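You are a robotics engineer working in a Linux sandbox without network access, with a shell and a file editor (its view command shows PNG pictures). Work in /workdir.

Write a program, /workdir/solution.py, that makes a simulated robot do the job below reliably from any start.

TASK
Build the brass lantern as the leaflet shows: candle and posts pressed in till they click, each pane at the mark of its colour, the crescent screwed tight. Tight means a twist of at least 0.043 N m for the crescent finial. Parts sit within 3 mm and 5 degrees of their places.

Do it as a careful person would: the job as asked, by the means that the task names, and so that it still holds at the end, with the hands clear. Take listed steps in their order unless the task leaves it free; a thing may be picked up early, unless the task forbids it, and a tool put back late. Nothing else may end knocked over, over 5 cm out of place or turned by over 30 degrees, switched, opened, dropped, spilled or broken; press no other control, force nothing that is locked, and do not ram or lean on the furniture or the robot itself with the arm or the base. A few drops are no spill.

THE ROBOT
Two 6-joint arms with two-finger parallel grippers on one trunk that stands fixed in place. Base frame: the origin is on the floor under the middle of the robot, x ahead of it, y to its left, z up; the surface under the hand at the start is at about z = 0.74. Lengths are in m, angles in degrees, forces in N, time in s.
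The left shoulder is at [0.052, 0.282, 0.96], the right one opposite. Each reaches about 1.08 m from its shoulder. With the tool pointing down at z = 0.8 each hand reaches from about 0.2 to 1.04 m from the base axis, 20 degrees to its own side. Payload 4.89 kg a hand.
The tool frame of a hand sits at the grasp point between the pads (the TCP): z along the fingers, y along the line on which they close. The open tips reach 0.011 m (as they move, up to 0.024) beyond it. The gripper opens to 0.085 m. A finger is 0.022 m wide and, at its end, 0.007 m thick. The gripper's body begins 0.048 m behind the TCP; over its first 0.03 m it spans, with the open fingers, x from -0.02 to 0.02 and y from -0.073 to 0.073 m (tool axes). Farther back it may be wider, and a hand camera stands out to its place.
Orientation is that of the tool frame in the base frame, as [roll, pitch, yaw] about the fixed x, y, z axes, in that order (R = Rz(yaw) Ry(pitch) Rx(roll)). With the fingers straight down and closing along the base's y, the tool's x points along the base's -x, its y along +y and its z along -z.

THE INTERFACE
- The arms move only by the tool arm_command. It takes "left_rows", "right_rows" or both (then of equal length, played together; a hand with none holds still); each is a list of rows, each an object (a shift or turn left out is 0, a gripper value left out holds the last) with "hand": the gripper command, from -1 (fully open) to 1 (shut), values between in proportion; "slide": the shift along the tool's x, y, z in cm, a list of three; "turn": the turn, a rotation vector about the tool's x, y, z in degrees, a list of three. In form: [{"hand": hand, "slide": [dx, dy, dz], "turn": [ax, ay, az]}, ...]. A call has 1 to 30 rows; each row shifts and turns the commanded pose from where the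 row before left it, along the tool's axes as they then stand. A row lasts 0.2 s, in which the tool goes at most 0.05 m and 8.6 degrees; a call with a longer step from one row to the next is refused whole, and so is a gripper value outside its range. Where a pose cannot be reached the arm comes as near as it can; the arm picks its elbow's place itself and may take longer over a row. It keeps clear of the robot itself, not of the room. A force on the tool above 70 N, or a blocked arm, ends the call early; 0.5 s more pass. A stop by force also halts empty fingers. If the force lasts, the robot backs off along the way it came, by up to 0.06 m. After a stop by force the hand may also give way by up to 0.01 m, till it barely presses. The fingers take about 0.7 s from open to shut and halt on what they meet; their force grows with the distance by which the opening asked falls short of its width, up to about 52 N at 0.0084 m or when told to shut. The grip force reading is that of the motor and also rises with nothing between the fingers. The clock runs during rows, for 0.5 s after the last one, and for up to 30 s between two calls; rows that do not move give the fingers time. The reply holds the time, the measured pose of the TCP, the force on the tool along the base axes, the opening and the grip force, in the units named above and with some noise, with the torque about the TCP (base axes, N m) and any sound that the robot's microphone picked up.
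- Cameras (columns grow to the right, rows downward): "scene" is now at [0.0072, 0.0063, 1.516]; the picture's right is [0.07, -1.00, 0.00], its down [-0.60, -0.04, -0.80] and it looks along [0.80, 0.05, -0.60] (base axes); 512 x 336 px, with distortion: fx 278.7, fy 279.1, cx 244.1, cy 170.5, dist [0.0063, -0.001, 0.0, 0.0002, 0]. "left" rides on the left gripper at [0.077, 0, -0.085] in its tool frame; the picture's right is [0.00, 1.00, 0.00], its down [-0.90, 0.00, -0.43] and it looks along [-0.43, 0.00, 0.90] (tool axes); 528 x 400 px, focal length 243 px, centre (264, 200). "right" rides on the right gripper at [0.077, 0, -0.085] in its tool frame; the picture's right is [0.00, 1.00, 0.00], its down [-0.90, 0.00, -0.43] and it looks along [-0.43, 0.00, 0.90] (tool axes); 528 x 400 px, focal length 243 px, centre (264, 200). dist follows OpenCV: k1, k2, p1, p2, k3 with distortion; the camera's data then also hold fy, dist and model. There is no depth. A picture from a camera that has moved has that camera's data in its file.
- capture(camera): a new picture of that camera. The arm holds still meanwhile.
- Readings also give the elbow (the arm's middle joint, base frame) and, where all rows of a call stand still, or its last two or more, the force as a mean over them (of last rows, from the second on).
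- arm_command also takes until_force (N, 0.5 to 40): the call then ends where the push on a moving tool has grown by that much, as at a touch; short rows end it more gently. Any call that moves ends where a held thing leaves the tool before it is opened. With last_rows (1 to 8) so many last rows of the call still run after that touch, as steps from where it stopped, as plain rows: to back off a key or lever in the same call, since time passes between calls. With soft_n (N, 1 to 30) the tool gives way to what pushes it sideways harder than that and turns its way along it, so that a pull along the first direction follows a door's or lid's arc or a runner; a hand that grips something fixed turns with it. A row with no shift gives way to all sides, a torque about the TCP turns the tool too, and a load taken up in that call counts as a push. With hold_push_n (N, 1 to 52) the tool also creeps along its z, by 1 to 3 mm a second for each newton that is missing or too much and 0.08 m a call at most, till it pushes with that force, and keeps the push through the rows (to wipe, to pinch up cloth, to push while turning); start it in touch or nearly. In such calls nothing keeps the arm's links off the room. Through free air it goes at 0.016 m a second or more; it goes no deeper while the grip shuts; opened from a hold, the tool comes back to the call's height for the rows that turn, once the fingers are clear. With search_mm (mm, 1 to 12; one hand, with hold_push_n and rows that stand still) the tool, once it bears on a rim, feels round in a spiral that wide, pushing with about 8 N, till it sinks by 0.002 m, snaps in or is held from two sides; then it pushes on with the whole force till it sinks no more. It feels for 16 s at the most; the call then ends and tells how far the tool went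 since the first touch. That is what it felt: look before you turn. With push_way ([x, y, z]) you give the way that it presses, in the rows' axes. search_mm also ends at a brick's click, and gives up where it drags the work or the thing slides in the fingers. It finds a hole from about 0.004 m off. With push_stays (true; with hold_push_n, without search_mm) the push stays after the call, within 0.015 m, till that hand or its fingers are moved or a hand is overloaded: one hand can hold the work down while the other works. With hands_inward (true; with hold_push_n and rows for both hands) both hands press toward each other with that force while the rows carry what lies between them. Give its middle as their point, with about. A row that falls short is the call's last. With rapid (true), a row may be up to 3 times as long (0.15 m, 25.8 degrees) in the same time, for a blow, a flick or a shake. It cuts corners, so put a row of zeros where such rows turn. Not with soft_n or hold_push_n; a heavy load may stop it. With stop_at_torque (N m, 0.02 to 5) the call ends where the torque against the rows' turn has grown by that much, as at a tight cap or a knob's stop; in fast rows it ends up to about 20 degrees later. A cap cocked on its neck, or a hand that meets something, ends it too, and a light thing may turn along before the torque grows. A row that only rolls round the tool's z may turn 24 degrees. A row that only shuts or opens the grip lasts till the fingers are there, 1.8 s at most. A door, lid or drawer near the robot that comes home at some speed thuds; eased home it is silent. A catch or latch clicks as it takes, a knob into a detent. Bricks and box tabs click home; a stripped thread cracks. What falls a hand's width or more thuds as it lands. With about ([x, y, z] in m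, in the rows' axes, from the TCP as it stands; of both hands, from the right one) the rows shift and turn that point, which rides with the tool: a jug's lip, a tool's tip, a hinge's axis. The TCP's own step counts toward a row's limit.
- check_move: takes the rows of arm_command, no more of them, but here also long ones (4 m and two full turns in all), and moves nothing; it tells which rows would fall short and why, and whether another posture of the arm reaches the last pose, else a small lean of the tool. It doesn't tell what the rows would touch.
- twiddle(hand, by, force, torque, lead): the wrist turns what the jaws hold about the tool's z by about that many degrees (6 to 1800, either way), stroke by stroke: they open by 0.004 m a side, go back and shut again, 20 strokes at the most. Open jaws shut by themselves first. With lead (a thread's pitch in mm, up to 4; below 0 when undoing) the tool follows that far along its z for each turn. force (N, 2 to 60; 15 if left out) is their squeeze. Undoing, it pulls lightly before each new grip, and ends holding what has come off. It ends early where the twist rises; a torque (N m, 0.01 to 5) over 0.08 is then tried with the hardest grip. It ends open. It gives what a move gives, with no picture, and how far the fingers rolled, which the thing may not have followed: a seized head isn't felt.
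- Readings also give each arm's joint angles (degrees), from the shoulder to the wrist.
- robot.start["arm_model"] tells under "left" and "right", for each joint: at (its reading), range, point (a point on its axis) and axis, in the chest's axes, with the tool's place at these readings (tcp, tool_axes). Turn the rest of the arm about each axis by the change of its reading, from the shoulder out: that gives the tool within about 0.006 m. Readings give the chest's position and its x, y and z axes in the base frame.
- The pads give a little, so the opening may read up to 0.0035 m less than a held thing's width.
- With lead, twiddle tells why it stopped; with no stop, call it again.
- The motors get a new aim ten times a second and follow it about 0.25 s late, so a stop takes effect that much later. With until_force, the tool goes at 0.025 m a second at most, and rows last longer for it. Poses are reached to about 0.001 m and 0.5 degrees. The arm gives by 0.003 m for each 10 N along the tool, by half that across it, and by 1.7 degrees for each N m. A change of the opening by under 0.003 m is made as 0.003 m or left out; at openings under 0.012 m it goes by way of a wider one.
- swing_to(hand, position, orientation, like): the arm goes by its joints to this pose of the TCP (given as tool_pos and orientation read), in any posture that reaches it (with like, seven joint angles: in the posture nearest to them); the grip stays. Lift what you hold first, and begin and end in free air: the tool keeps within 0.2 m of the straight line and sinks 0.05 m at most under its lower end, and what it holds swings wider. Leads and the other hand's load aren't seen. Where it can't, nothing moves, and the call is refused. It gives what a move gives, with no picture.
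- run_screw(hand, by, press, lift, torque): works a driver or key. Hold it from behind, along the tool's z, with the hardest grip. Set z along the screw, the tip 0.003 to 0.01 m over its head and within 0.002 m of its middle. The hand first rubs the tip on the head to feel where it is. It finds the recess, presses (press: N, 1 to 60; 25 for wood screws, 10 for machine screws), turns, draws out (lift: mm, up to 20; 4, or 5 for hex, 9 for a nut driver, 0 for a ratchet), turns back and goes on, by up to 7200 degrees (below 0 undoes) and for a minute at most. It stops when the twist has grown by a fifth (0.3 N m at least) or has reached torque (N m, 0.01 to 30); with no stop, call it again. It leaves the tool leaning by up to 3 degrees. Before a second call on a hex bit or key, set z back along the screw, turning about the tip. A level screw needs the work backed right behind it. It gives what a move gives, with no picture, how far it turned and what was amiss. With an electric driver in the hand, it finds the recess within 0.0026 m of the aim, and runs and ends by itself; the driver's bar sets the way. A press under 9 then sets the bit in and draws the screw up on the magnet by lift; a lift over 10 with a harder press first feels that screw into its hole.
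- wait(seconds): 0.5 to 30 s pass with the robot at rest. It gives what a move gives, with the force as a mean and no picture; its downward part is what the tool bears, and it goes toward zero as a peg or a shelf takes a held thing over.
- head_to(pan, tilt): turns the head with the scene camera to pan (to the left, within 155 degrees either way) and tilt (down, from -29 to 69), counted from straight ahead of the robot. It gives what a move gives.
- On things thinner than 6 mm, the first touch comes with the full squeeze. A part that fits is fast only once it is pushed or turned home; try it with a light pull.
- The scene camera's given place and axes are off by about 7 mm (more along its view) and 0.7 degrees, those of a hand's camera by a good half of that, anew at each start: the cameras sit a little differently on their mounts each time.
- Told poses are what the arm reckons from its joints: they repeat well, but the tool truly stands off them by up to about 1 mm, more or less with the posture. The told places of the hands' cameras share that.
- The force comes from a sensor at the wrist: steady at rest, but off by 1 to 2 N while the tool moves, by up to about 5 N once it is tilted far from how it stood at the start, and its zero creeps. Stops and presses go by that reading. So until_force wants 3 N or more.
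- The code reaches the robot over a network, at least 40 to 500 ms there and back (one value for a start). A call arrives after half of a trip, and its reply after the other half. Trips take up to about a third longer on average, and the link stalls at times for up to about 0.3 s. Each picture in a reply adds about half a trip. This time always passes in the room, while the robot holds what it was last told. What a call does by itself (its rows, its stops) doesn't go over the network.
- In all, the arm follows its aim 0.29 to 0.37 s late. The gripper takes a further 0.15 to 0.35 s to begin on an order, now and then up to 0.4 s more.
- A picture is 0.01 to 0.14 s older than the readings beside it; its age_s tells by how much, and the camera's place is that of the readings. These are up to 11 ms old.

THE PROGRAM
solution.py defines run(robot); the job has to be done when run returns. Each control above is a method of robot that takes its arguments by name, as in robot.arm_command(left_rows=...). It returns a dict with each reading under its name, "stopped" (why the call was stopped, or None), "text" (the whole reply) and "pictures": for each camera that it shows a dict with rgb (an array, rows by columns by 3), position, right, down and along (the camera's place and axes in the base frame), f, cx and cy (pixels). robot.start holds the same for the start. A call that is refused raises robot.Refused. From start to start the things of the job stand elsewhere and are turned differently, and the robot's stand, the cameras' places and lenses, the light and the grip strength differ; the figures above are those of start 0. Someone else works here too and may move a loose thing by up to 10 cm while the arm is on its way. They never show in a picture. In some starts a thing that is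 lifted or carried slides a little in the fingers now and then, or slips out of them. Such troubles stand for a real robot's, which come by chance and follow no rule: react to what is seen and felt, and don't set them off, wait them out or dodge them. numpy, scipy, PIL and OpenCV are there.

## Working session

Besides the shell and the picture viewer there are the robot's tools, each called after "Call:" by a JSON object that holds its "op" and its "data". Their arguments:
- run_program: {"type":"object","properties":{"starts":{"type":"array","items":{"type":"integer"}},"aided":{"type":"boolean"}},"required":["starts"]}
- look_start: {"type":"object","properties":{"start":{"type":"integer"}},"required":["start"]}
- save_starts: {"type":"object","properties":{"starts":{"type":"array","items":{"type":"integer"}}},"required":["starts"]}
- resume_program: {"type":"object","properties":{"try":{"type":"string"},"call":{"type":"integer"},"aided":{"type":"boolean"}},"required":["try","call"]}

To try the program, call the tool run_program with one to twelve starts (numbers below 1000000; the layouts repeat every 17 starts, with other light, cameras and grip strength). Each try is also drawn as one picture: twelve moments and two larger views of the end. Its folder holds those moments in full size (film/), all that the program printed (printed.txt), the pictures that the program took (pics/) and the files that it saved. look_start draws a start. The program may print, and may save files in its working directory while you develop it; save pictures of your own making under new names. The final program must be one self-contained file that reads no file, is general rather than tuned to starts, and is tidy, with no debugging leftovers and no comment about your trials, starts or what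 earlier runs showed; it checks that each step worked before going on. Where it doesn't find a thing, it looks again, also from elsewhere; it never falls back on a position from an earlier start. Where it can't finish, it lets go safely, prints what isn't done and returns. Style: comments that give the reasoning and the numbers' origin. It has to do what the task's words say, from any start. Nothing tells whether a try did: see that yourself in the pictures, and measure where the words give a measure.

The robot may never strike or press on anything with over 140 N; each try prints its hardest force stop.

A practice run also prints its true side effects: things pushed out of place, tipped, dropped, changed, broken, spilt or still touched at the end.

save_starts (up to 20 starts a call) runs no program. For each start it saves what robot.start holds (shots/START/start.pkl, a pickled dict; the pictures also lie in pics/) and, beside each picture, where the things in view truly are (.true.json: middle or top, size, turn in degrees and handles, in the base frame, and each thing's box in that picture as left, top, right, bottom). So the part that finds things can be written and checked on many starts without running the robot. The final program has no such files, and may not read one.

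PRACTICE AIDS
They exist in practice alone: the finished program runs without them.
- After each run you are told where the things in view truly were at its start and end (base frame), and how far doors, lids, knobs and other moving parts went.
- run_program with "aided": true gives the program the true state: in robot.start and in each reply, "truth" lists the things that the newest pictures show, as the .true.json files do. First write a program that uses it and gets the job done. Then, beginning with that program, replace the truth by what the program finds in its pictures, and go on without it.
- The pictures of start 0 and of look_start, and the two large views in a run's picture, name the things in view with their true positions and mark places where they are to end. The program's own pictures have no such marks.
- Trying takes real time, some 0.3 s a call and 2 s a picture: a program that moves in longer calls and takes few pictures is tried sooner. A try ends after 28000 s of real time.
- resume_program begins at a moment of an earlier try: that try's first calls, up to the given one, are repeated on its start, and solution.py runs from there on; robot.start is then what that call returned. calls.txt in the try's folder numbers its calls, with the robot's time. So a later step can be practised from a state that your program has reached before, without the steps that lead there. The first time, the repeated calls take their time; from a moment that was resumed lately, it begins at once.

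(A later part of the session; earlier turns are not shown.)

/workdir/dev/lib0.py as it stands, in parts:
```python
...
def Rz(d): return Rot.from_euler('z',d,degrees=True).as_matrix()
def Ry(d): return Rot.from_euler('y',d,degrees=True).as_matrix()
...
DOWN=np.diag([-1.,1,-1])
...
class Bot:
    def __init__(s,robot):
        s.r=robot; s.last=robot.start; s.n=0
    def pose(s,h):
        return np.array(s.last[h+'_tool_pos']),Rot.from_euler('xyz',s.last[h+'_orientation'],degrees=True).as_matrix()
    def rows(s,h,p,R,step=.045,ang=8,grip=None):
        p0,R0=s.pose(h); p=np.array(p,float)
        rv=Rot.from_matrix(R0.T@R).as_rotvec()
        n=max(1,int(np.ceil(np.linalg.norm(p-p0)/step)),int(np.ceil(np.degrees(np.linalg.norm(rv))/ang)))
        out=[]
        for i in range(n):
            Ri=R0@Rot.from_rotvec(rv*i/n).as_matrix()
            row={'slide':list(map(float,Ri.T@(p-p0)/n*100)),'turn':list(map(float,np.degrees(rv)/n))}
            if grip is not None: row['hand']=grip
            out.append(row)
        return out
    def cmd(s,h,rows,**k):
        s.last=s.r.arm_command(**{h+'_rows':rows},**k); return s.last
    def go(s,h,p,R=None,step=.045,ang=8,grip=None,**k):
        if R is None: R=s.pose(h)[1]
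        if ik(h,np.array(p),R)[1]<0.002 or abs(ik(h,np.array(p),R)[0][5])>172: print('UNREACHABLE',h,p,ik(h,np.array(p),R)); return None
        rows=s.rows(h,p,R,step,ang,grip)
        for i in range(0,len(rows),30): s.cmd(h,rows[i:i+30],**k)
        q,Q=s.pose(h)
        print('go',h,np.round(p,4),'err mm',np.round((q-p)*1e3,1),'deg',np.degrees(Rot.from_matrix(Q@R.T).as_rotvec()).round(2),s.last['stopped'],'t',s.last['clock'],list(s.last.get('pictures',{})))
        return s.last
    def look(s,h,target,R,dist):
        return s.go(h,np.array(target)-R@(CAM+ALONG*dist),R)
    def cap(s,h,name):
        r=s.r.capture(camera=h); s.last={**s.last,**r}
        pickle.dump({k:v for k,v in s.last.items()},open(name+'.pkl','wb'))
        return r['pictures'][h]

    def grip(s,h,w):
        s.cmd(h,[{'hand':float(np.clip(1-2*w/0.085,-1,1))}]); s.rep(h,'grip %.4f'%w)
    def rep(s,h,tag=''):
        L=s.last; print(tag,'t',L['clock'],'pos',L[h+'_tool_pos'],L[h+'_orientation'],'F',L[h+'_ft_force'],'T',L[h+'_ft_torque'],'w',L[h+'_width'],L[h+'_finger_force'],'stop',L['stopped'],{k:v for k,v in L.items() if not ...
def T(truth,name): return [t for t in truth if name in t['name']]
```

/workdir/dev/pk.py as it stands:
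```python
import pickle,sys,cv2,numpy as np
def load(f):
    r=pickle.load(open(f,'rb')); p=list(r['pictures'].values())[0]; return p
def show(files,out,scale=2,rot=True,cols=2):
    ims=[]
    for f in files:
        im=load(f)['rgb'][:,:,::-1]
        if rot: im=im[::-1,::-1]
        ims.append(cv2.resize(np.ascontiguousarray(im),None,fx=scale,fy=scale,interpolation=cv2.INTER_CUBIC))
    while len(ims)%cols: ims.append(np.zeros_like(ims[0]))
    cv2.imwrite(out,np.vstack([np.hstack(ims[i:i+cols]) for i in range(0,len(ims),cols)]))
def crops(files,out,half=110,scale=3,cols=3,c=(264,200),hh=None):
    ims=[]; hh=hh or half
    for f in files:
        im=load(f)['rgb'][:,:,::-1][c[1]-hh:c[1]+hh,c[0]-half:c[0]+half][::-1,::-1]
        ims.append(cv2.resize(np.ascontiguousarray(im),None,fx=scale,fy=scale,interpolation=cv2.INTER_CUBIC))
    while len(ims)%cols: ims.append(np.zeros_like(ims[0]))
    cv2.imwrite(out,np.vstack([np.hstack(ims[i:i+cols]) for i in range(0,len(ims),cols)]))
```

View /workdir/view/a.png

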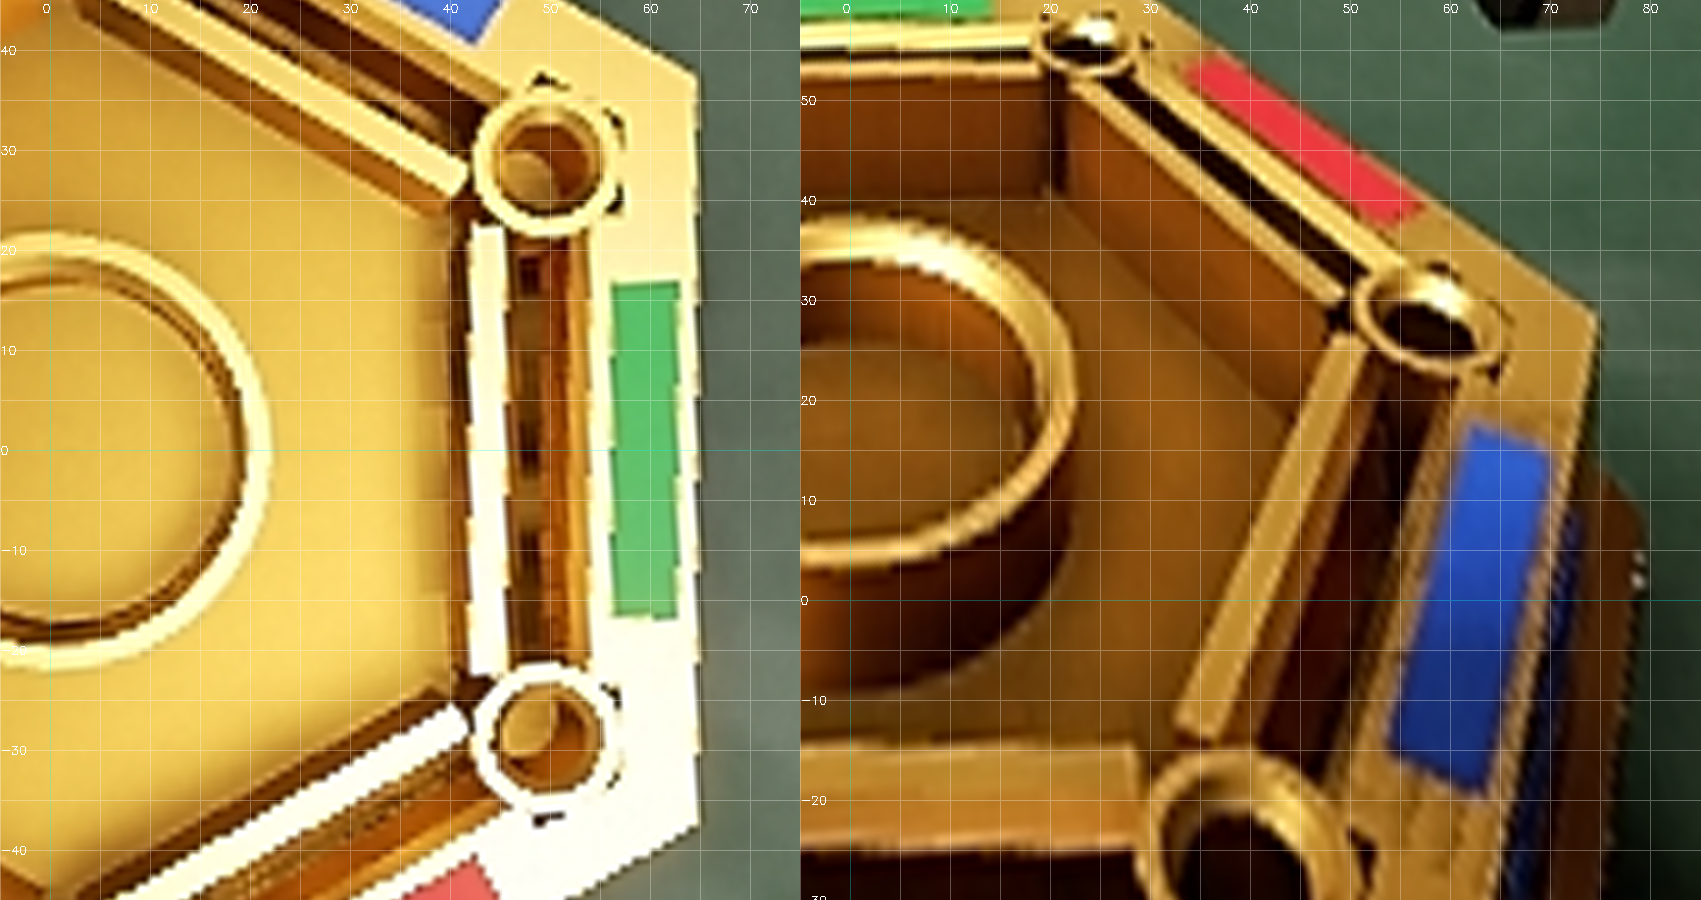

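View /workdir/view/b.png

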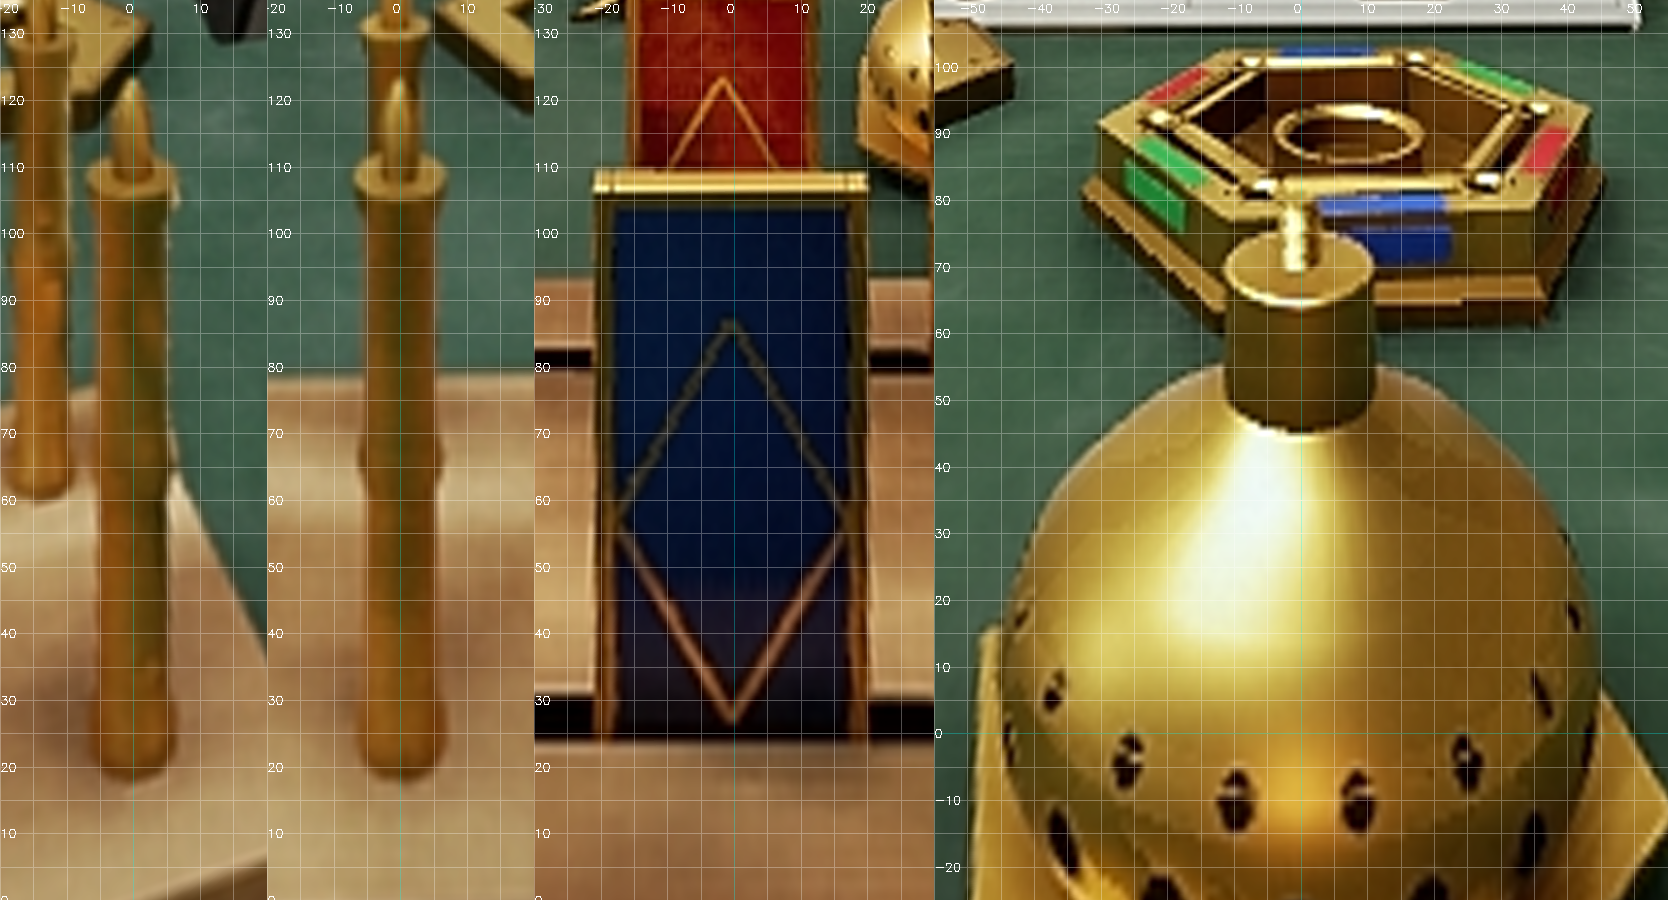

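```bash
cd /workdir; cat >> dev/lib0.py <<'E'
def touch(b,h,dist,f=4,step=0.002,d=(0,0,-1),**k):
    p,R=b.pose(h); b.cmd(h,b.rows(h,p+np.array(d)*dist,R,step=step),until_force=f,**k); b.rep(h,'touch')
def still(b,h,n=3,tag='still'):
    b.cmd(h,[{}]*n); b.rep(h,tag)
def show(b,h,name):
    b.cap(h,'tmp'); print('  truth',[(t['centre'],t['yaw'],t['tilt']) for t in T(b.last['truth'],name)])
E
cat dev/lib0.py > solution.py; cat >> solution.py <<'E'
def run(robot):
    b=Bot(robot); tr=robot.start['truth']; h='right'
    base=np.array(T(tr,'base')[0]['centre'])
    b.go(h,[0.58,-0.2,0.80],DOWN); still(b,h)
    for d in [0.03,0.03,0.03,0.1,0.1,-0.1,-0.1,1,-1,1,-1]:
        b.cmd(h,[{'slide':[d,0,0]}]); b.rep(h,'dx %.2f'%d)
    for i in range(3):
        b.go(h,[0.58,-0.2,0.80],DOWN)
    for w in [0.085,0.06,0.036,0.01]:
        b.go(h,[0.58,-0.2,0.775],DOWN); b.grip(h,w); touch(b,h,0.03); print(b.last['text'].split('right_elbow')[1][:300]); still(b,h)
    b.go(h,[0.58,-0.2,0.85],DOWN); b.grip(h,0.054)
    R=Rz(85.5-90)@DOWN
    b.go(h,[base[0],base[1],0.85],R); b.go(h,[base[0],base[1],0.80],R); still(b,h); touch(b,h,0.04); 
    p,_=b.pose(h); b.go(h,p+[0,0,.002],R); b.grip(h,0); still(b,h)
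    b.go(h,p+[0,0,.03],R); still(b,h); show(b,h,'base')
    b.go(h,[0.62,-0.03,p[2]+.01],Rz(40)@DOWN); touch(b,h,0.02); b.grip(h,0.054); b.go(h,[0.62,-0.03,0.87]); show(b,h,'base')
    print(robot.check_move(right_rows=[{'slide':[-50,0,0]}])['text'])
E
```

```text
(no output)
```

Call:
{"op": "run_program", "data": {"starts": [15], "aided": true}}

```text
start 15: the program ran to its end; ended at 69 s after 50 calls; force stops 0; side effects: none; picture: runs/005_start15/film.png
truly, at the start (base frame, m): lantern base middle [0.752, -0.037, 0.754], turned 85.0 degrees; red pane middle [0.706, -0.225, 0.798], turned -58.0 degrees; green pane middle [0.828, -0.302, 0.798], turned -58.0 degrees; blue pane middle [0.74, -0.281, 0.798], turned -58.0 degrees; red pane middle [0.794, -0.247, 0.798], turned -58.0 degrees; green pane middle [0.774, -0.336, 0.798], turned -58.0 degrees; blue pane middle [0.76, -0.192, 0.798], turned -58.0 degrees; lantern crown middle [0.956, 0.071, 0.747], turned 174.0 degrees; lantern dome middle [0.938, -0.264, 0.781], turned -99.0 degrees; battery candle middle [0.716, 0.123, 0.758], turned 101.0 degrees; lantern post middle [0.763, 0.35, 0.806], turned -120.0 degrees; lantern post middle [0.736, 0.302, 0.806], turned -120.0 degrees; lantern post middle [0.709, 0.254, 0.806], turned -120.0 degrees; lantern post middle [0.812, 0.322, 0.806], turned -120.0 degrees; lantern post middle [0.785, 0.274, 0.806], turned -120.0 degrees; lantern post middle [0.757, 0.226, 0.806], turned -120.0 degrees
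truly, at the end (base frame, m): lantern base middle [0.62, -0.03, 0.754], turned 130.0 degrees; red pane middle [0.706, -0.225, 0.798], turned -58.0 degrees; green pane middle [0.828, -0.302, 0.798], turned -58.0 degrees; blue pane middle [0.74, -0.281, 0.798], turned -58.0 degrees; red pane middle [0.794, -0.247, 0.798], turned -58.0 degrees; green pane middle [0.774, -0.336, 0.798], turned -58.0 degrees; blue pane middle [0.76, -0.192, 0.798], turned -58.0 degrees; lantern crown middle [0.956, 0.071, 0.747], turned 174.0 degrees; lantern dome middle [0.938, -0.264, 0.781], turned -99.0 degrees; battery candle middle [0.716, 0.123, 0.758], turned 101.0 degrees; lantern post middle [0.763, 0.35, 0.806], turned -120.0 degrees; lantern post middle [0.736, 0.302, 0.806], turned -120.0 degrees; lantern post middle [0.709, 0.254, 0.806], turned -120.0 degrees; lantern post middle [0.812, 0.322, 0.806], turned -120.0 degrees; lantern post middle [0.785, 0.274, 0.806], turned -120.0 degrees; lantern post middle [0.757, 0.226, 0.806], turned -120.0 degrees
1999, 0.8503] [180.0, 0.1, -179.8] F [0.6, -0.2, -0.5] T [0.02, 0.09, -0.01] w 0.0545 0.0 stop None {}
go right [ 0.752 -0.037  0.85 ] err mm [ 0.2 -1.  -0.2] deg [ 0.08 -0.21  0.1 ] None t 46.7 []
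go right [ 0.752 -0.037  0.8  ] err mm [-0.3  1.1  0.6] deg [0.01 0.1  0.1 ] None t 48.7 []
still t 50.9 pos [0.7519, -0.036, 0.7997] [180.0, -0.1, 175.6] F [0.0, -0.5, 0.5] T [0.06, -0.01, 0.01] w 0.0545 0.1 stop None {}
touch t 55.0 pos [0.7523, -0.0358, 0.7718] [180.0, -0.1, 175.6] F [0.4, 0.0, 1.9] T [0.0, 0.07, 0.0] w 0.0545 0.0 stop stopped in row 17 (right hand): the force on the tool changed by as much as was asked; the commanded pose now lies on the row's line, as far along as the tool got {'stopped in row 17 (right hand)': "the force on the tool changed by as much as was asked; the commanded pose now lies on the row's line, as far along as the tool got"}
go right [ 0.7523 -0.0358  0.7738] err mm [ 0.  -0.1  0.2] deg [0.01 0.1  0.1 ] None t 55.9 []
grip 0.0000 t 58.0 pos [0.7521, -0.0371, 0.774] [-179.8, -0.1, 175.4] F [0.3, -4.0, 0.3] T [0.45, 0.07, 0.08] w 0.0452 39.2 stop None {}
still t 59.3 pos [0.7521, -0.0371, 0.774] [-179.7, -0.1, 175.4] F [-0.1, -3.3, 1.6] T [-0.36, 0.17, -0.18] w 0.0452 38.4 stop None {}
go right [ 0.7523 -0.0358  0.8018] err mm [-0.1  1.4  0.1] deg [ 0.21  0.08 -0.1 ] None t 60.4 []
still t 61.7 pos [0.7523, -0.0344, 0.8008] [179.8, 0.0, 175.4] F [0.7, -0.1, -11.9] T [0.01, 0.11, 0.0] w 0.0452 38.6 stop None {}
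  truth [([0.752, -0.035, 0.781], 85.0, 1)]
go right [ 0.62   -0.03    0.7818] err mm [-0.2 -0.3 -0.3] deg [ 0.   0.  -0.2] None t 63.7 []
touch t 65.6 pos [0.6202, -0.0305, 0.7745] [180.0, 0.0, -140.3] F [1.0, 0.2, -11.4] T [-0.02, 0.15, 0.01] w 0.0452 38.6 stop stopped in row 6 (right hand): the force on the tool changed by as much as was asked; the commanded pose now lies on the row's line, as far along as the tool got {'stopped in row 6 (right hand)': "the force on the tool changed by as much as was asked; the commanded pose now lies on the row's line, as far along as the tool got"}
grip 0.0540 t 67.3 pos [0.6197, -0.0303, 0.7746] [-180.0, 0.2, -139.9] F [0.4, -0.4, 0.0] T [0.05, 0.05, 0.0] w 0.054 0.0 stop None {}
go right [ 0.62 -0.03  0.87] err mm [ 0.1 -0.2  0.4] deg [-0.08 -0.06 -0.  ] None t 68.7 []
  truth [([0.62, -0.03, 0.754], 130.0, 0)]
right hand would fall short: row 1 (row 1: joint 3 at its end (1 is at the shoulder); short by 0.268 m and 0.0 degrees; no clear posture reaches the last pose from here)
```

```bash
cd /workdir; cut -c1-260 $(ls -d runs/* | tail -1)/printed.txt | head -60
```

```text
go right [ 0.58 -0.2   0.8 ] err mm [0.2 0.2 0.6] deg [-0.1  0.  -0.1] None t 2.1 []
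still t 3.4 pos [0.5799, -0.2, 0.8004] [-180.0, 0.0, 179.9] F [0.5, 0.2, 0.2] T [-0.04, 0.08, -0.01] w 0.0853 0.0 stop None {}
dx 0.03 t 4.3 pos [0.5799, -0.2, 0.8004] [-180.0, 0.0, 179.9] F [0.6, 0.2, 0.1] T [-0.03, 0.08, -0.01] w 0.0853 0.1 stop None {}
dx 0.03 t 5.2 pos [0.5799, -0.2, 0.8004] [-180.0, 0.0, 179.9] F [0.5, 0.2, 0.0] T [-0.02, 0.07, -0.02] w 0.0853 0.1 stop None {}
dx 0.03 t 6.1 pos [0.5789, -0.1999, 0.8002] [-180.0, 0.0, 179.9] F [0.2, -0.3, -0.2] T [0.03, 0.04, -0.01] w 0.0853 0.0 stop None {}
dx 0.10 t 7.0 pos [0.5778, -0.1999, 0.8003] [-180.0, 0.0, 179.9] F [0.5, 0.4, 0.3] T [-0.05, 0.09, -0.01] w 0.0853 0.1 stop None {}
dx 0.10 t 8.0 pos [0.5773, -0.2002, 0.8002] [-180.0, 0.0, 179.9] F [0.5, 0.1, -0.3] T [-0.01, 0.08, 0.0] w 0.0853 0.0 stop None {}
dx -0.10 t 8.9 pos [0.5781, -0.2, 0.8002] [-180.0, 0.0, 179.9] F [0.7, -0.1, 0.5] T [0.02, 0.1, -0.01] w 0.0853 0.1 stop None {}
dx -0.10 t 9.8 pos [0.5789, -0.1999, 0.8003] [-180.0, 0.0, 179.9] F [0.2, -0.2, 0.4] T [0.03, 0.03, -0.01] w 0.0853 0.1 stop None {}
dx 1.00 t 10.7 pos [0.5693, -0.1999, 0.8001] [-180.0, 0.1, 179.9] F [0.5, -0.3, -0.4] T [0.05, 0.08, -0.01] w 0.0853 0.1 stop None {}
dx -1.00 t 11.6 pos [0.5787, -0.2001, 0.7999] [-180.0, 0.0, 179.9] F [-0.1, -0.3, 0.0] T [0.05, -0.02, -0.01] w 0.0853 0.2 stop None {}
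dx 1.00 t 12.5 pos [0.5691, -0.1999, 0.8004] [-180.0, 0.1, 179.9] F [1.1, 0.1, -0.1] T [-0.01, 0.16, -0.01] w 0.0853 0.1 stop None {}
dx -1.00 t 13.4 pos [0.5789, -0.1999, 0.7999] [-180.0, 0.0, 179.9] F [0.2, 0.2, 0.4] T [-0.03, 0.03, -0.01] w 0.0853 0.0 stop None {}
go right [ 0.58 -0.2   0.8 ] err mm [ 0.2 -0.3  0.7] deg [-0.   0.  -0.1] None t 14.3 []
go right [ 0.58 -0.2   0.8 ] err mm [ 0.1  0.1 -0.3] deg [-0.   0.  -0.1] None t 15.3 []
go right [ 0.58 -0.2   0.8 ] err mm [ 0.1  0.1 -0.3] deg [0.  0.  0.5] None t 16.2 []
go right [ 0.58  -0.2    0.775] err mm [-0.1  0.1  0.2] deg [-0.   0.  -0.1] None t 17.1 []
grip 0.0850 t 18.0 pos [0.5798, -0.2, 0.7752] [-180.0, 0.0, 179.9] F [0.4, -0.1, 0.4] T [0.0, 0.06, 0.0] w 0.0853 0.1 stop None {}
touch t 21.7 pos [0.58, -0.2, 0.7506] [-180.0, 0.0, 179.9] F [1.0, 0.4, 0.9] T [-0.05, 0.11, 0.01] w 0.0853 0.5 stop stopped in row 15 (right hand): the force on the tool changed by as much as was asked; the commanded pose now lies on the row's line, as far al
: [0.2848, -0.376, 1.3178]
right joints allow a turn about the tool's z of: [160.0, -180.0]
chest position: [0.0002, 0.0, 0.9601]
chest axes: [[1.0, 0.0, 0.0], [0.0, 1.0, 0.0], [0.0, 0.0, 1.0]]
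head pan, tilt: [-0.5, 42.4]
stopped in row 15 (right hand): the force on the tool changed by as much as w
still t 23.0 pos [0.58, -0.2, 0.7506] [-180.0, 0.0, 179.9] F [0.3, 0.4, 0.8] T [-0.04, 0.05, 0.0] w 0.0853 0.3 stop None {}
go right [ 0.58  -0.2    0.775] err mm [ 0.1  0.2 -0.3] deg [-0.  -0.1 -0.1] None t 23.9 []
grip 0.0600 t 25.4 pos [0.5801, -0.1998, 0.7748] [-180.0, 0.1, 179.9] F [0.7, -0.6, 0.0] T [0.07, 0.11, -0.01] w 0.0604 0.2 stop None {}
touch t 28.2 pos [0.5802, -0.1996, 0.7587] [-180.0, 0.0, -180.0] F [0.5, 0.5, 0.9] T [-0.03, 0.09, 0.01] w 0.0604 0.0 stop stopped in row 11 (right hand): the force on the tool changed by as much as was asked; the commanded pose now lies on the row's line, as 
: [0.2788, -0.3769, 1.3219]
right joints allow a turn about the tool's z of: [160.0, -180.0]
chest position: [0.0002, 0.0, 0.9601]
chest axes: [[1.0, 0.0, 0.0], [0.0, 1.0, 0.0], [0.0, 0.0, 1.0]]
head pan, tilt: [-0.5, 42.4]
stopped in row 11 (right hand): the force on the tool changed by as much as 
still t 29.5 pos [0.5802, -0.1997, 0.7587] [-180.0, 0.1, 179.9] F [0.8, 0.1, 0.5] T [-0.01, 0.11, 0.0] w 0.0604 0.1 stop None {}
go right [ 0.58  -0.2    0.775] err mm [ 0.  -0.7  0.3] deg [-0.  -0.1 -0.1] None t 30.4 []
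grip 0.0360 t 31.7 pos [0.5799, -0.2006, 0.7753] [-180.0, 0.1, 179.9] F [0.7, 0.3, 0.0] T [-0.05, 0.11, -0.01] w 0.0364 0.0 stop None {}
touch t 34.1 pos [0.5801, -0.2003, 0.7629] [-180.0, 0.0, 179.9] F [0.9, 0.3, 0.3] T [-0.03, 0.14, 0.0] w 0.0364 0.1 stop stopped in row 9 (right hand): the force on the tool changed by as much as was asked; the commanded pose now lies on the row's line, as far
: [0.2759, -0.378, 1.324]
right joints allow a turn about the tool's z of: [160.0, -180.0]
chest position: [0.0002, 0.0, 0.9601]
chest axes: [[1.0, 0.0, 0.0], [0.0, 1.0, 0.0], [0.0, 0.0, 1.0]]
head pan, tilt: [-0.5, 42.4]
stopped in row 9 (right hand): the force on the tool changed by as much as was
still t 35.4 pos [0.5801, -0.2003, 0.7629] [-180.0, 0.1, 179.9] F [0.7, 0.2, -0.1] T [-0.04, 0.1, 0.0] w 0.0364 0.0 stop None {}
go right [ 0.58  -0.2    0.775] err mm [-0.1 -0.3  0.3] deg [-0.  -0.1 -0.1] None t 36.3 []
grip 0.0100 t 37.8 pos [0.5799, -0.2003, 0.7753] [-180.0, -0.4, 179.9] F [0.7, -0.1, -0.5] T [0.0, 0.1, -0.02] w 0.0104 0.0 stop None {}
touch t 40.0 pos [0.5799, -0.2002, 0.7644] [-180.0, -0.4, 179.9] F [0.7, 0.2, 1.4] T [-0.02, 0.09, 0.0] w 0.0104 0.0 stop stopped in row 8 (right hand): the force on the tool changed by as much as was asked; the commanded pose now lies on the row's line, as fa
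: [0.275, -0.3779, 1.3241]
right joints allow a turn about the tool's z of: [160.0, -180.0]
chest position: [0.0002, 0.0, 0.9601]
chest axes: [[1.0, 0.0, 0.0], [0.0, 1.0, 0.0], [0.0, 0.0, 1.0]]
head pan, tilt: [-0.5, 42.4]
stopped in row 8 (right hand): the force on the tool changed by as much as wa
still t 41.3 pos [0.5799, -0.2002, 0.7644] [-180.0, -0.4, 179.9] F [0.9, 0.1, 0.9] T [-0.02, 0.13, 0.0] w 0.0104 0.0 stop None {}
go right [ 0.58 -0.2   0.85] err mm [ 0.1 -0.1 -0.5] deg [-0.  -0.1 -0.1] None t 42.4 []
grip 0.0540 t 43.9 pos [0.5791, -0.1999, 0.8503] [180.0, 0.1, -179.8] F [0.6, -0.2, -0.5] T [0.02, 0.09, -0.01] w 0.0545 0.0 stop None {}
go right [ 0.752 -0.037  0.85 ] err mm [ 0.2 -1.  -0.2] deg [ 0.08 -0.21  0.1 ] None t 46.7 []
go right [ 0.752 -0.037  0.8  ] err mm [-0.3  1.1  0.6] deg [0.01 0.1  0.1 ] None t 48.7 []
```

```bash
cd /workdir; python3 - <<'E'
s=open('dev/lib0.py').read()
s=s.replace("        s.r=robot; s.last=robot.start; s.n=0\n","        s.r=robot; s.last=robot.start; s.n=0; s.aim={h:s.pose(h) for h in ('left','right')}\n")
s=s.replace("        p0,R0=s.pose(h); p=np.array(p,float)","        p0,R0=s.aim[h]; p=np.array(p,float)")
s=s.replace("        s.last=s.r.arm_command(**{h+'_rows':rows},**k); return s.last","""        s.last=s.r.arm_command(**{h+'_rows':rows},**k)
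        p,R=s.aim[h]
        for r in rows:
            p=p+R@np.array(r.get('slide',[0,0,0]))/100; R=R@Rot.from_rotvec(np.radians(r.get('turn',[0,0,0]))).as_matrix()
        s.aim[h]=(p,R)
        if s.last['stopped'] or 'hold_push_n' in k or 'soft_n' in k: s.aim[h]=s.pose(h)
        return s.last""")
s=s.replace("        if R is None: R=s.pose(h)[1]","        if R is None: R=s.aim[h][1]")
s=s.replace("    p,R=b.pose(h); b.cmd(h,b.rows(h,p+np","    p,R=b.aim[h]; b.cmd(h,b.rows(h,p+np")
s=s.replace("'stop',L['stopped'],{k:v","'stop',(L['stopped'] or '')[:40],{k:v").replace("if not k.startswith(('left_',","if not k.startswith(('stopped','left_',")
s=s.replace("        print('go',h,","        if 'sound' in str(s.last['text']): print('SOUND',[l for l in s.last['text'].split('\\n') if 'sound' in l])\n        if s.last['stopped']: print('go',h,")
s=s.replace("    b.cap(h,'tmp'); print(","    b.n+=1; b.cap(h,'show%d'%b.n); print(")
open('dev/lib0.py','w').write(s)
E
cat dev/lib0.py > solution.py; cat >> solution.py <<'E'
Z=np.array([0,0,1.])
def frame(x,z): return np.array([x,np.cross(z,x),z]).T
def run(robot):
    b=Bot(robot); tr=robot.start['truth']; h='left'
    base=np.array([0.7524,-0.037,0.74]); by=85.5
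    b.go('right',[0.55,-0.2,0.85],DOWN)
    Rl=Rz(-90)@Ry(-60)@DOWN
    b.go('left',[0.55,0.2,1.0],Rl); b.cap('left','g0')
    b.go('right',[0.55,-0.2,0.85],Rz(90)@DOWN); b.cap('left','g1'); b.grip('right',0.01); b.cap('left','g2'); b.grip('right',0.085)
    b.go('right',[0.55,-0.35,1.0],DOWN)
    b.go('left',[0.6,0.15,0.95],Rz(-79)@DOWN)
    c=T(tr,'candle')[0]; a=Rz(c['yaw'])[:,0]; foot=np.array(c['centre'])-0.0315*a
    t=np.radians(30); R=frame(a*np.cos(t)-Z*np.sin(t),-a*np.sin(t)-Z*np.cos(t))
    g=foot+a*0.027; p=g-R[:,2]*0.012
    b.grip(h,0.06); b.go(h,p+[0,0,.12],Rz(-79)@DOWN); b.go(h,p+[0,0,.02],Rz(-79)@DOWN)
    b.go(h,g+[0,0,.014],Rz(-79)@DOWN); b.grip(h,0.03); b.go(h,g+[0,0,.05]); still(b,h)
    g=np.array([0.58,0.1,0.758]); b.go(h,g+[0,0,.05]); b.go(h,g+[0,0,.017]); touch(b,h,.01); b.grip(h,0.06); b.go(h,g+[0,0,.06]); show(b,h,'candle')
    p=g-R[:,2]*0.012
    b.go(h,p+[0,0,.05],R); b.go(h,p,R,until_force=6); b.rep(h); b.grip(h,0.03); b.go(h,p+[0,0,.06]); b.cap(h,'candle_in')
    Q=Rot.from_rotvec(np.cross(a,Z)*np.pi/2).as_matrix(); R2=Q@R
    g2=np.array([0.58,0.1,0.74+0.027]); p2=g2-R2[:,2]*0.012
    b.go(h,p2+[0,0,.06],R2); b.go(h,p2+[0,0,.006],R2); touch(b,h,.012); b.grip(h,0.06); b.go(h,p2-R2[:,2]*.03+[0,0,.05]); show(b,h,'candle')
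    c=np.array(T(b.last['truth'],'candle')[0]['centre'])
    b.go(h,[c[0],c[1],0.86],DOWN); b.cap(h,'candle_up'); b.go(h,[c[0],c[1],0.785]); b.grip(h,0); b.go(h,[c[0],c[1],0.85]);  b.cap(h,'candle_held')
    b.go(h,[base[0],base[1],0.85]); b.go(h,[base[0],base[1],0.815]); still(b,h)
    for f in [4,8,8,8,8]:
        touch(b,h,0.025,f); still(b,h)
        if 'click' in b.last['text']: break
    b.grip(h,0.05); b.go(h,[base[0],base[1],0.88]); show(b,h,'candle')
    c=np.array(T(tr,'post')[2]['centre']); b.grip(h,0.03)
    b.go(h,[c[0],c[1],0.92]); b.cap(h,'post_pre'); b.go(h,[c[0],c[1],0.84]); b.grip(h,0); still(b,h); b.go(h,[c[0],c[1],0.845]); still(b,h); b.go(h,[c[0],c[1],0.9]); still(b,h); b.cap(h,'post_held')
    s=base+Rz(by+60)@[0.0574,0,0]
    b.go(h,[s[0],s[1],0.9]); b.go(h,[s[0],s[1],0.865]); b.cap(h,'post_over')
    b.look('right',s+[0,0,.05],Rz(80)@Ry(-35)@DOWN,.2); b.cap('right','post_side')
    for f in [4,8,8,8,8]:
        touch(b,h,0.025,f); still(b,h)
    b.grip(h,0.03); b.go(h,[s[0],s[1],0.92]); show(b,h,'post'); b.cap('right','post_in')
E
```

```text
(no output)
```

Call:
{"op": "run_program", "data": {"starts": [15], "aided": true}}

```text
start 15: the program ran to its end; ended at 119 s after 86 calls; force stops 0; side effects: none; picture: runs/006_start15/film.png
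truly, at the start (base frame, m): lantern base middle [0.752, -0.037, 0.754], turned 85.0 degrees; red pane middle [0.706, -0.225, 0.798], turned -58.0 degrees; green pane middle [0.828, -0.302, 0.798], turned -58.0 degrees; blue pane middle [0.74, -0.281, 0.798], turned -58.0 degrees; red pane middle [0.794, -0.247, 0.798], turned -58.0 degrees; green pane middle [0.774, -0.336, 0.798], turned -58.0 degrees; blue pane middle [0.76, -0.192, 0.798], turned -58.0 degrees; lantern crown middle [0.956, 0.071, 0.747], turned 174.0 degrees; lantern dome middle [0.938, -0.264, 0.781], turned -99.0 degrees; battery candle middle [0.716, 0.123, 0.758], turned 101.0 degrees; lantern post middle [0.763, 0.35, 0.806], turned -120.0 degrees; lantern post middle [0.736, 0.302, 0.806], turned -120.0 degrees; lantern post middle [0.709, 0.254, 0.806], turned -120.0 degrees; lantern post middle [0.812, 0.322, 0.806], turned -120.0 degrees; lantern post middle [0.785, 0.274, 0.806], turned -120.0 degrees; lantern post middle [0.757, 0.226, 0.806], turned -120.0 degrees
truly, at the end (base frame, m): lantern base middle [0.752, -0.037, 0.754], turned 85.0 degrees; red pane middle [0.706, -0.225, 0.798], turned -58.0 degrees; blue pane middle [0.74, -0.281, 0.798], turned -58.0 degrees; red pane middle [0.794, -0.247, 0.798], turned -58.0 degrees; blue pane middle [0.76, -0.192, 0.798], turned -58.0 degrees; lantern crown middle [0.956, 0.071, 0.747], turned 174.0 degrees; lantern dome middle [0.938, -0.264, 0.781], turned -99.0 degrees; battery candle middle [0.753, -0.038, 0.785], turned -86.0 degrees; lantern post middle [0.763, 0.35, 0.806], turned -120.0 degrees; lantern post middle [0.736, 0.302, 0.806], turned -120.0 degrees; lantern post middle [0.705, -0.005, 0.812], turned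 -120.0 degrees; lantern post middle [0.812, 0.322, 0.806], turned -120.0 degrees; lantern post middle [0.785, 0.274, 0.806], turned -120.0 degrees; lantern post middle [0.757, 0.226, 0.806], turned -120.0 degrees; grooved block middle [0.767, -0.264, 0.753], turned -58.0 degrees; drilled block middle [0.76, 0.288, 0.752], turned -120.0 degrees
3, -0.038, 0.785], -86.0, 0)]
grip 0.0300 t 81.5 pos [0.7525, -0.0365, 0.8798] [180.0, 0.1, -179.7] F [-0.2, 0.0, -0.1] T [0.0, -0.05, 0.01] w 0.0304 0.1 stop  {}
grip 0.0000 t 86.3 pos [0.7094, 0.2545, 0.8395] [180.0, 0.1, -179.7] F [0.2, -0.5, 0.9] T [0.05, 0.01, 0.0] w 0.0128 39.0 stop  {}
still t 87.7 pos [0.7094, 0.2545, 0.8395] [180.0, 0.1, -179.7] F [0.5, -0.3, 0.6] T [0.04, 0.04, -0.01] w 0.0128 38.4 stop  {}
still t 89.9 pos [0.7094, 0.2545, 0.8446] [180.0, 0.1, -179.7] F [-0.1, 0.3, -0.2] T [-0.05, -0.01, 0.01] w 0.0128 39.2 stop  {}
still t 92.3 pos [0.7092, 0.2543, 0.9] [180.0, 0.1, -179.7] F [0.0, -0.1, -0.1] T [-0.01, -0.02, 0.0] w 0.0128 38.0 stop  {}
touch t 103.4 pos [0.7049, -0.0042, 0.8449] [180.0, 0.1, -179.7] F [0.4, -0.2, 0.4] T [0.01, 0.01, 0.0] w 0.0128 39.0 stop stopped in row 13 (left hand): the force {}
still t 104.7 pos [0.705, -0.0042, 0.8449] [180.0, 0.1, -179.7] F [0.3, 0.1, 0.5] T [-0.01, 0.02, 0.0] w 0.0128 38.8 stop  {}
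touch t 106.2 pos [0.7051, -0.0043, 0.8449] [180.0, 0.1, -179.7] F [0.2, 0.1, 0.9] T [-0.02, 0.0, 0.0] w 0.0128 38.7 stop stopped in row 4 (left hand): the force  {}
still t 107.5 pos [0.705, -0.0043, 0.8449] [180.0, 0.1, -179.7] F [0.6, -0.3, 0.5] T [0.03, 0.07, 0.0] w 0.0128 39.2 stop  {}
touch t 108.9 pos [0.7052, -0.0044, 0.8449] [180.0, 0.1, -179.7] F [0.6, -0.2, 0.5] T [0.02, 0.03, 0.0] w 0.0128 39.0 stop stopped in row 4 (left hand): the force  {}
still t 110.2 pos [0.7052, -0.0044, 0.8449] [180.0, 0.1, -179.7] F [0.1, -0.1, 0.7] T [0.04, 0.01, 0.0] w 0.0128 38.9 stop  {}
touch t 111.7 pos [0.7053, -0.0044, 0.8449] [180.0, 0.1, -179.7] F [0.4, 0.0, 1.2] T [0.03, 0.03, 0.01] w 0.0128 39.1 stop stopped in row 4 (left hand): the force  {}
still t 113.0 pos [0.7053, -0.0044, 0.8449] [180.0, 0.1, -179.7] F [-0.1, 0.2, 0.7] T [-0.01, -0.02, 0.0] w 0.0128 39.0 stop  {}
touch t 114.5 pos [0.7054, -0.0044, 0.8449] [180.0, 0.1, -179.7] F [0.4, -0.1, 0.8] T [0.04, 0.02, 0.0] w 0.0128 39.1 stop stopped in row 4 (left hand): the force  {}
still t 115.8 pos [0.7054, -0.0044, 0.8449] [180.0, 0.1, -179.7] F [0.1, 0.0, 0.6] T [0.03, 0.03, 0.0] w 0.0128 38.5 stop  {}
grip 0.0300 t 117.1 pos [0.7054, -0.0044, 0.845] [180.0, 0.1, -179.7] F [0.3, -0.1, 0.2] T [-0.01, 0.03, 0.0] w 0.0304 0.0 stop  {}
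  truth [([0.763, 0.35, 0.806], -120.0, 0), ([0.736, 0.302, 0.806], -120.0, 0), ([0.705, -0.005, 0.812], -120.0, 0), ([0.812, 0.322, 0.806], -120.0, 0), ([0.785, 0.274, 0.806], -120.0, 0), ([0.757, 0.226, 0.806], -120.0, 0)]
```

```bash
cd /workdir; D=$(ls -d runs/* | tail -1); cut -c1-240 $D/printed.txt | head -32; cd dev; python3 -c "
from pk import *
d='../$D/'
show([d+n+'.pkl' for n in ['g0','g1','g2','candle_in','candle_held','post_pre','post_over','post_side','post_in']],'../view/a.png',1,cols=3)
"
```

```text
grip 0.0100 t 10.7 pos [0.55, -0.1999, 0.85] [179.9, 0.0, -89.9] F [0.9, -0.1, 0.2] T [0.01, 0.12, 0.0] w 0.01 0.0 stop  {}
grip 0.0850 t 12.7 pos [0.55, -0.1998, 0.85] [179.9, 0.0, -89.9] F [0.5, -0.4, 0.5] T [0.05, 0.07, -0.01] w 0.0848 0.0 stop  {}
grip 0.0600 t 19.7 pos [0.6001, 0.1503, 0.9503] [-179.9, 0.2, 101.0] F [0.3, 0.1, 0.2] T [-0.03, 0.03, 0.03] w 0.0604 0.1 stop  {}
grip 0.0300 t 25.3 pos [0.7171, 0.1187, 0.7722] [-179.9, 0.2, 100.9] F [0.1, -0.3, 0.1] T [0.02, 0.0, 0.01] w 0.0356 22.9 stop  {}
still t 27.6 pos [0.7166, 0.1187, 0.8083] [-179.9, 0.2, 100.9] F [0.4, 0.0, -0.3] T [-0.01, 0.04, 0.0] w 0.0356 22.7 stop  {}
touch t 31.4 pos [0.5794, 0.0997, 0.7723] [-179.9, 0.2, 100.9] F [0.2, 0.2, 1.4] T [-0.08, 0.0, 0.02] w 0.0356 22.6 stop stopped in row 4 (left hand): the force  {}
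grip 0.0600 t 32.9 pos [0.5794, 0.0997, 0.7723] [-179.9, 0.2, 100.9] F [-0.2, -0.1, 0.4] T [-0.01, -0.04, 0.02] w 0.0604 0.1 stop  {}
  truth [([0.577, 0.103, 0.758], -170.0, 90)]
 t 38.4 pos [0.5791, 0.1058, 0.7689] [179.8, 29.8, 100.9] F [-0.4, -0.1, 0.2] T [0.03, -0.12, 0.08] w 0.0604 0.0 stop  {}
grip 0.0300 t 40.5 pos [0.5792, 0.1058, 0.7689] [179.7, 29.8, 100.9] F [-0.1, -0.1, 0.5] T [0.04, -0.09, 0.07] w 0.0356 22.1 stop  {}
touch t 47.9 pos [0.5822, 0.0902, 0.7728] [179.9, -60.1, 101.0] F [0.0, 2.1, -0.1] T [-0.05, 0.16, 0.0] w 0.0356 22.5 stop stopped in row 6 (left hand): the force  {}
grip 0.0600 t 49.4 pos [0.5822, 0.0902, 0.7728] [179.9, -60.1, 101.1] F [0.4, 2.3, -0.6] T [-0.1, 0.15, 0.01] w 0.0604 0.1 stop  {}
  truth [([0.58, 0.101, 0.772], -86.0, 0)]
grip 0.0000 t 57.3 pos [0.5801, 0.1002, 0.7852] [180.0, 0.1, -179.7] F [0.2, -0.2, 0.9] T [0.03, 0.04, 0.02] w 0.0356 38.7 stop  {}
still t 62.5 pos [0.7531, -0.0369, 0.8151] [180.0, 0.1, -179.7] F [0.2, -0.2, -0.1] T [0.02, 0.01, 0.01] w 0.0356 38.7 stop  {}
touch t 65.3 pos [0.7528, -0.037, 0.7982] [180.0, 0.1, -179.7] F [0.0, 0.3, 1.0] T [-0.05, 0.05, 0.04] w 0.0356 38.9 stop stopped in row 11 (left hand): the force {}
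still t 66.6 pos [0.7528, -0.037, 0.7982] [180.0, 0.1, -179.7] F [-0.1, -0.2, 0.6] T [0.03, 0.03, 0.03] w 0.0356 39.2 stop  {}
touch t 68.1 pos [0.7528, -0.037, 0.7982] [180.0, 0.1, -179.7] F [0.4, -0.1, 1.4] T [0.02, 0.1, 0.04] w 0.0356 38.8 stop stopped in row 4 (left hand): the force  {}
still t 69.4 pos [0.7528, -0.037, 0.7982] [180.0, 0.1, -179.7] F [0.1, 0.0, 0.8] T [0.01, 0.05, 0.04] w 0.0356 39.0 stop  {}
touch t 70.8 pos [0.7528, -0.0371, 0.7982] [180.0, 0.1, -179.7] F [0.3, -0.2, 1.0] T [0.03, 0.04, 0.04] w 0.0356 38.8 stop stopped in row 4 (left hand): the force  {}
still t 72.1 pos [0.7528, -0.0371, 0.7982] [180.0, 0.1, -179.7] F [0.0, 0.0, 0.6] T [0.01, 0.03, 0.04] w 0.0356 38.7 stop  {}
touch t 73.6 pos [0.7528, -0.0371, 0.7982] [180.0, 0.1, -179.7] F [0.0, 0.0, 1.5] T [0.02, 0.04, 0.04] w 0.0356 38.5 stop stopped in row 4 (left hand): the force  {}
still t 74.9 pos [0.7528, -0.0371, 0.7982] [180.0, 0.1, -179.7] F [-0.1, 0.1, 0.8] T [0.0, 0.01, 0.03] w 0.0356 38.5 stop  {}
touch t 76.3 pos [0.7527, -0.0371, 0.7982] [180.0, 0.1, -179.7] F [0.0, 0.0, 1.1] T [0.0, 0.01, 0.04] w 0.0356 39.0 stop stopped in row 4 (left hand): the force  {}
still t 77.6 pos [0.7527, -0.0371, 0.7982] [180.0, 0.1, -179.7] F [0.2, -0.3, 0.6] T [0.05, 0.06, 0.04] w 0.0356 38.8 stop  {}
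grip 0.0500 t 78.9 pos [0.7527, -0.0372, 0.7983] [180.0, 0.1, -179.7] F [0.3, 0.0, 0.5] T [-0.01, 0.05, 0.04] w 0.0504 0.0 stop  {}
  truth [([0.753, -0.038, 0.785], -86.0, 0)]
grip 0.0300 t 81.5 pos [0.7525, -0.0365, 0.8798] [180.0, 0.1, -179.7] F [-0.2, 0.0, -0.1] T [0.0, -0.05, 0.01] w 0.0304 0.1 stop  {}
grip 0.0000 t 86.3 pos [0.7094, 0.2545, 0.8395] [180.0, 0.1, -179.7] F [0.2, -0.5, 0.9] T [0.05, 0.01, 0.0] w 0.0128 39.0 stop  {}
still t 87.7 pos [0.7094, 0.2545, 0.8395] [180.0, 0.1, -179.7] F [0.5, -0.3, 0.6] T [0.04, 0.04, -0.01] w 0.0128 38.4 stop  {}
still t 89.9 pos [0.7094, 0.2545, 0.8446] [180.0, 0.1, -179.7] F [-0.1, 0.3, -0.2] T [-0.05, -0.01, 0.01] w 0.0128 39.2 stop  {}
still t 92.3 pos [0.7092, 0.2543, 0.9] [180.0, 0.1, -179.7] F [0.0, -0.1, -0.1] T [-0.01, -0.02, 0.0] w 0.0128 38.0 stop  {}
```

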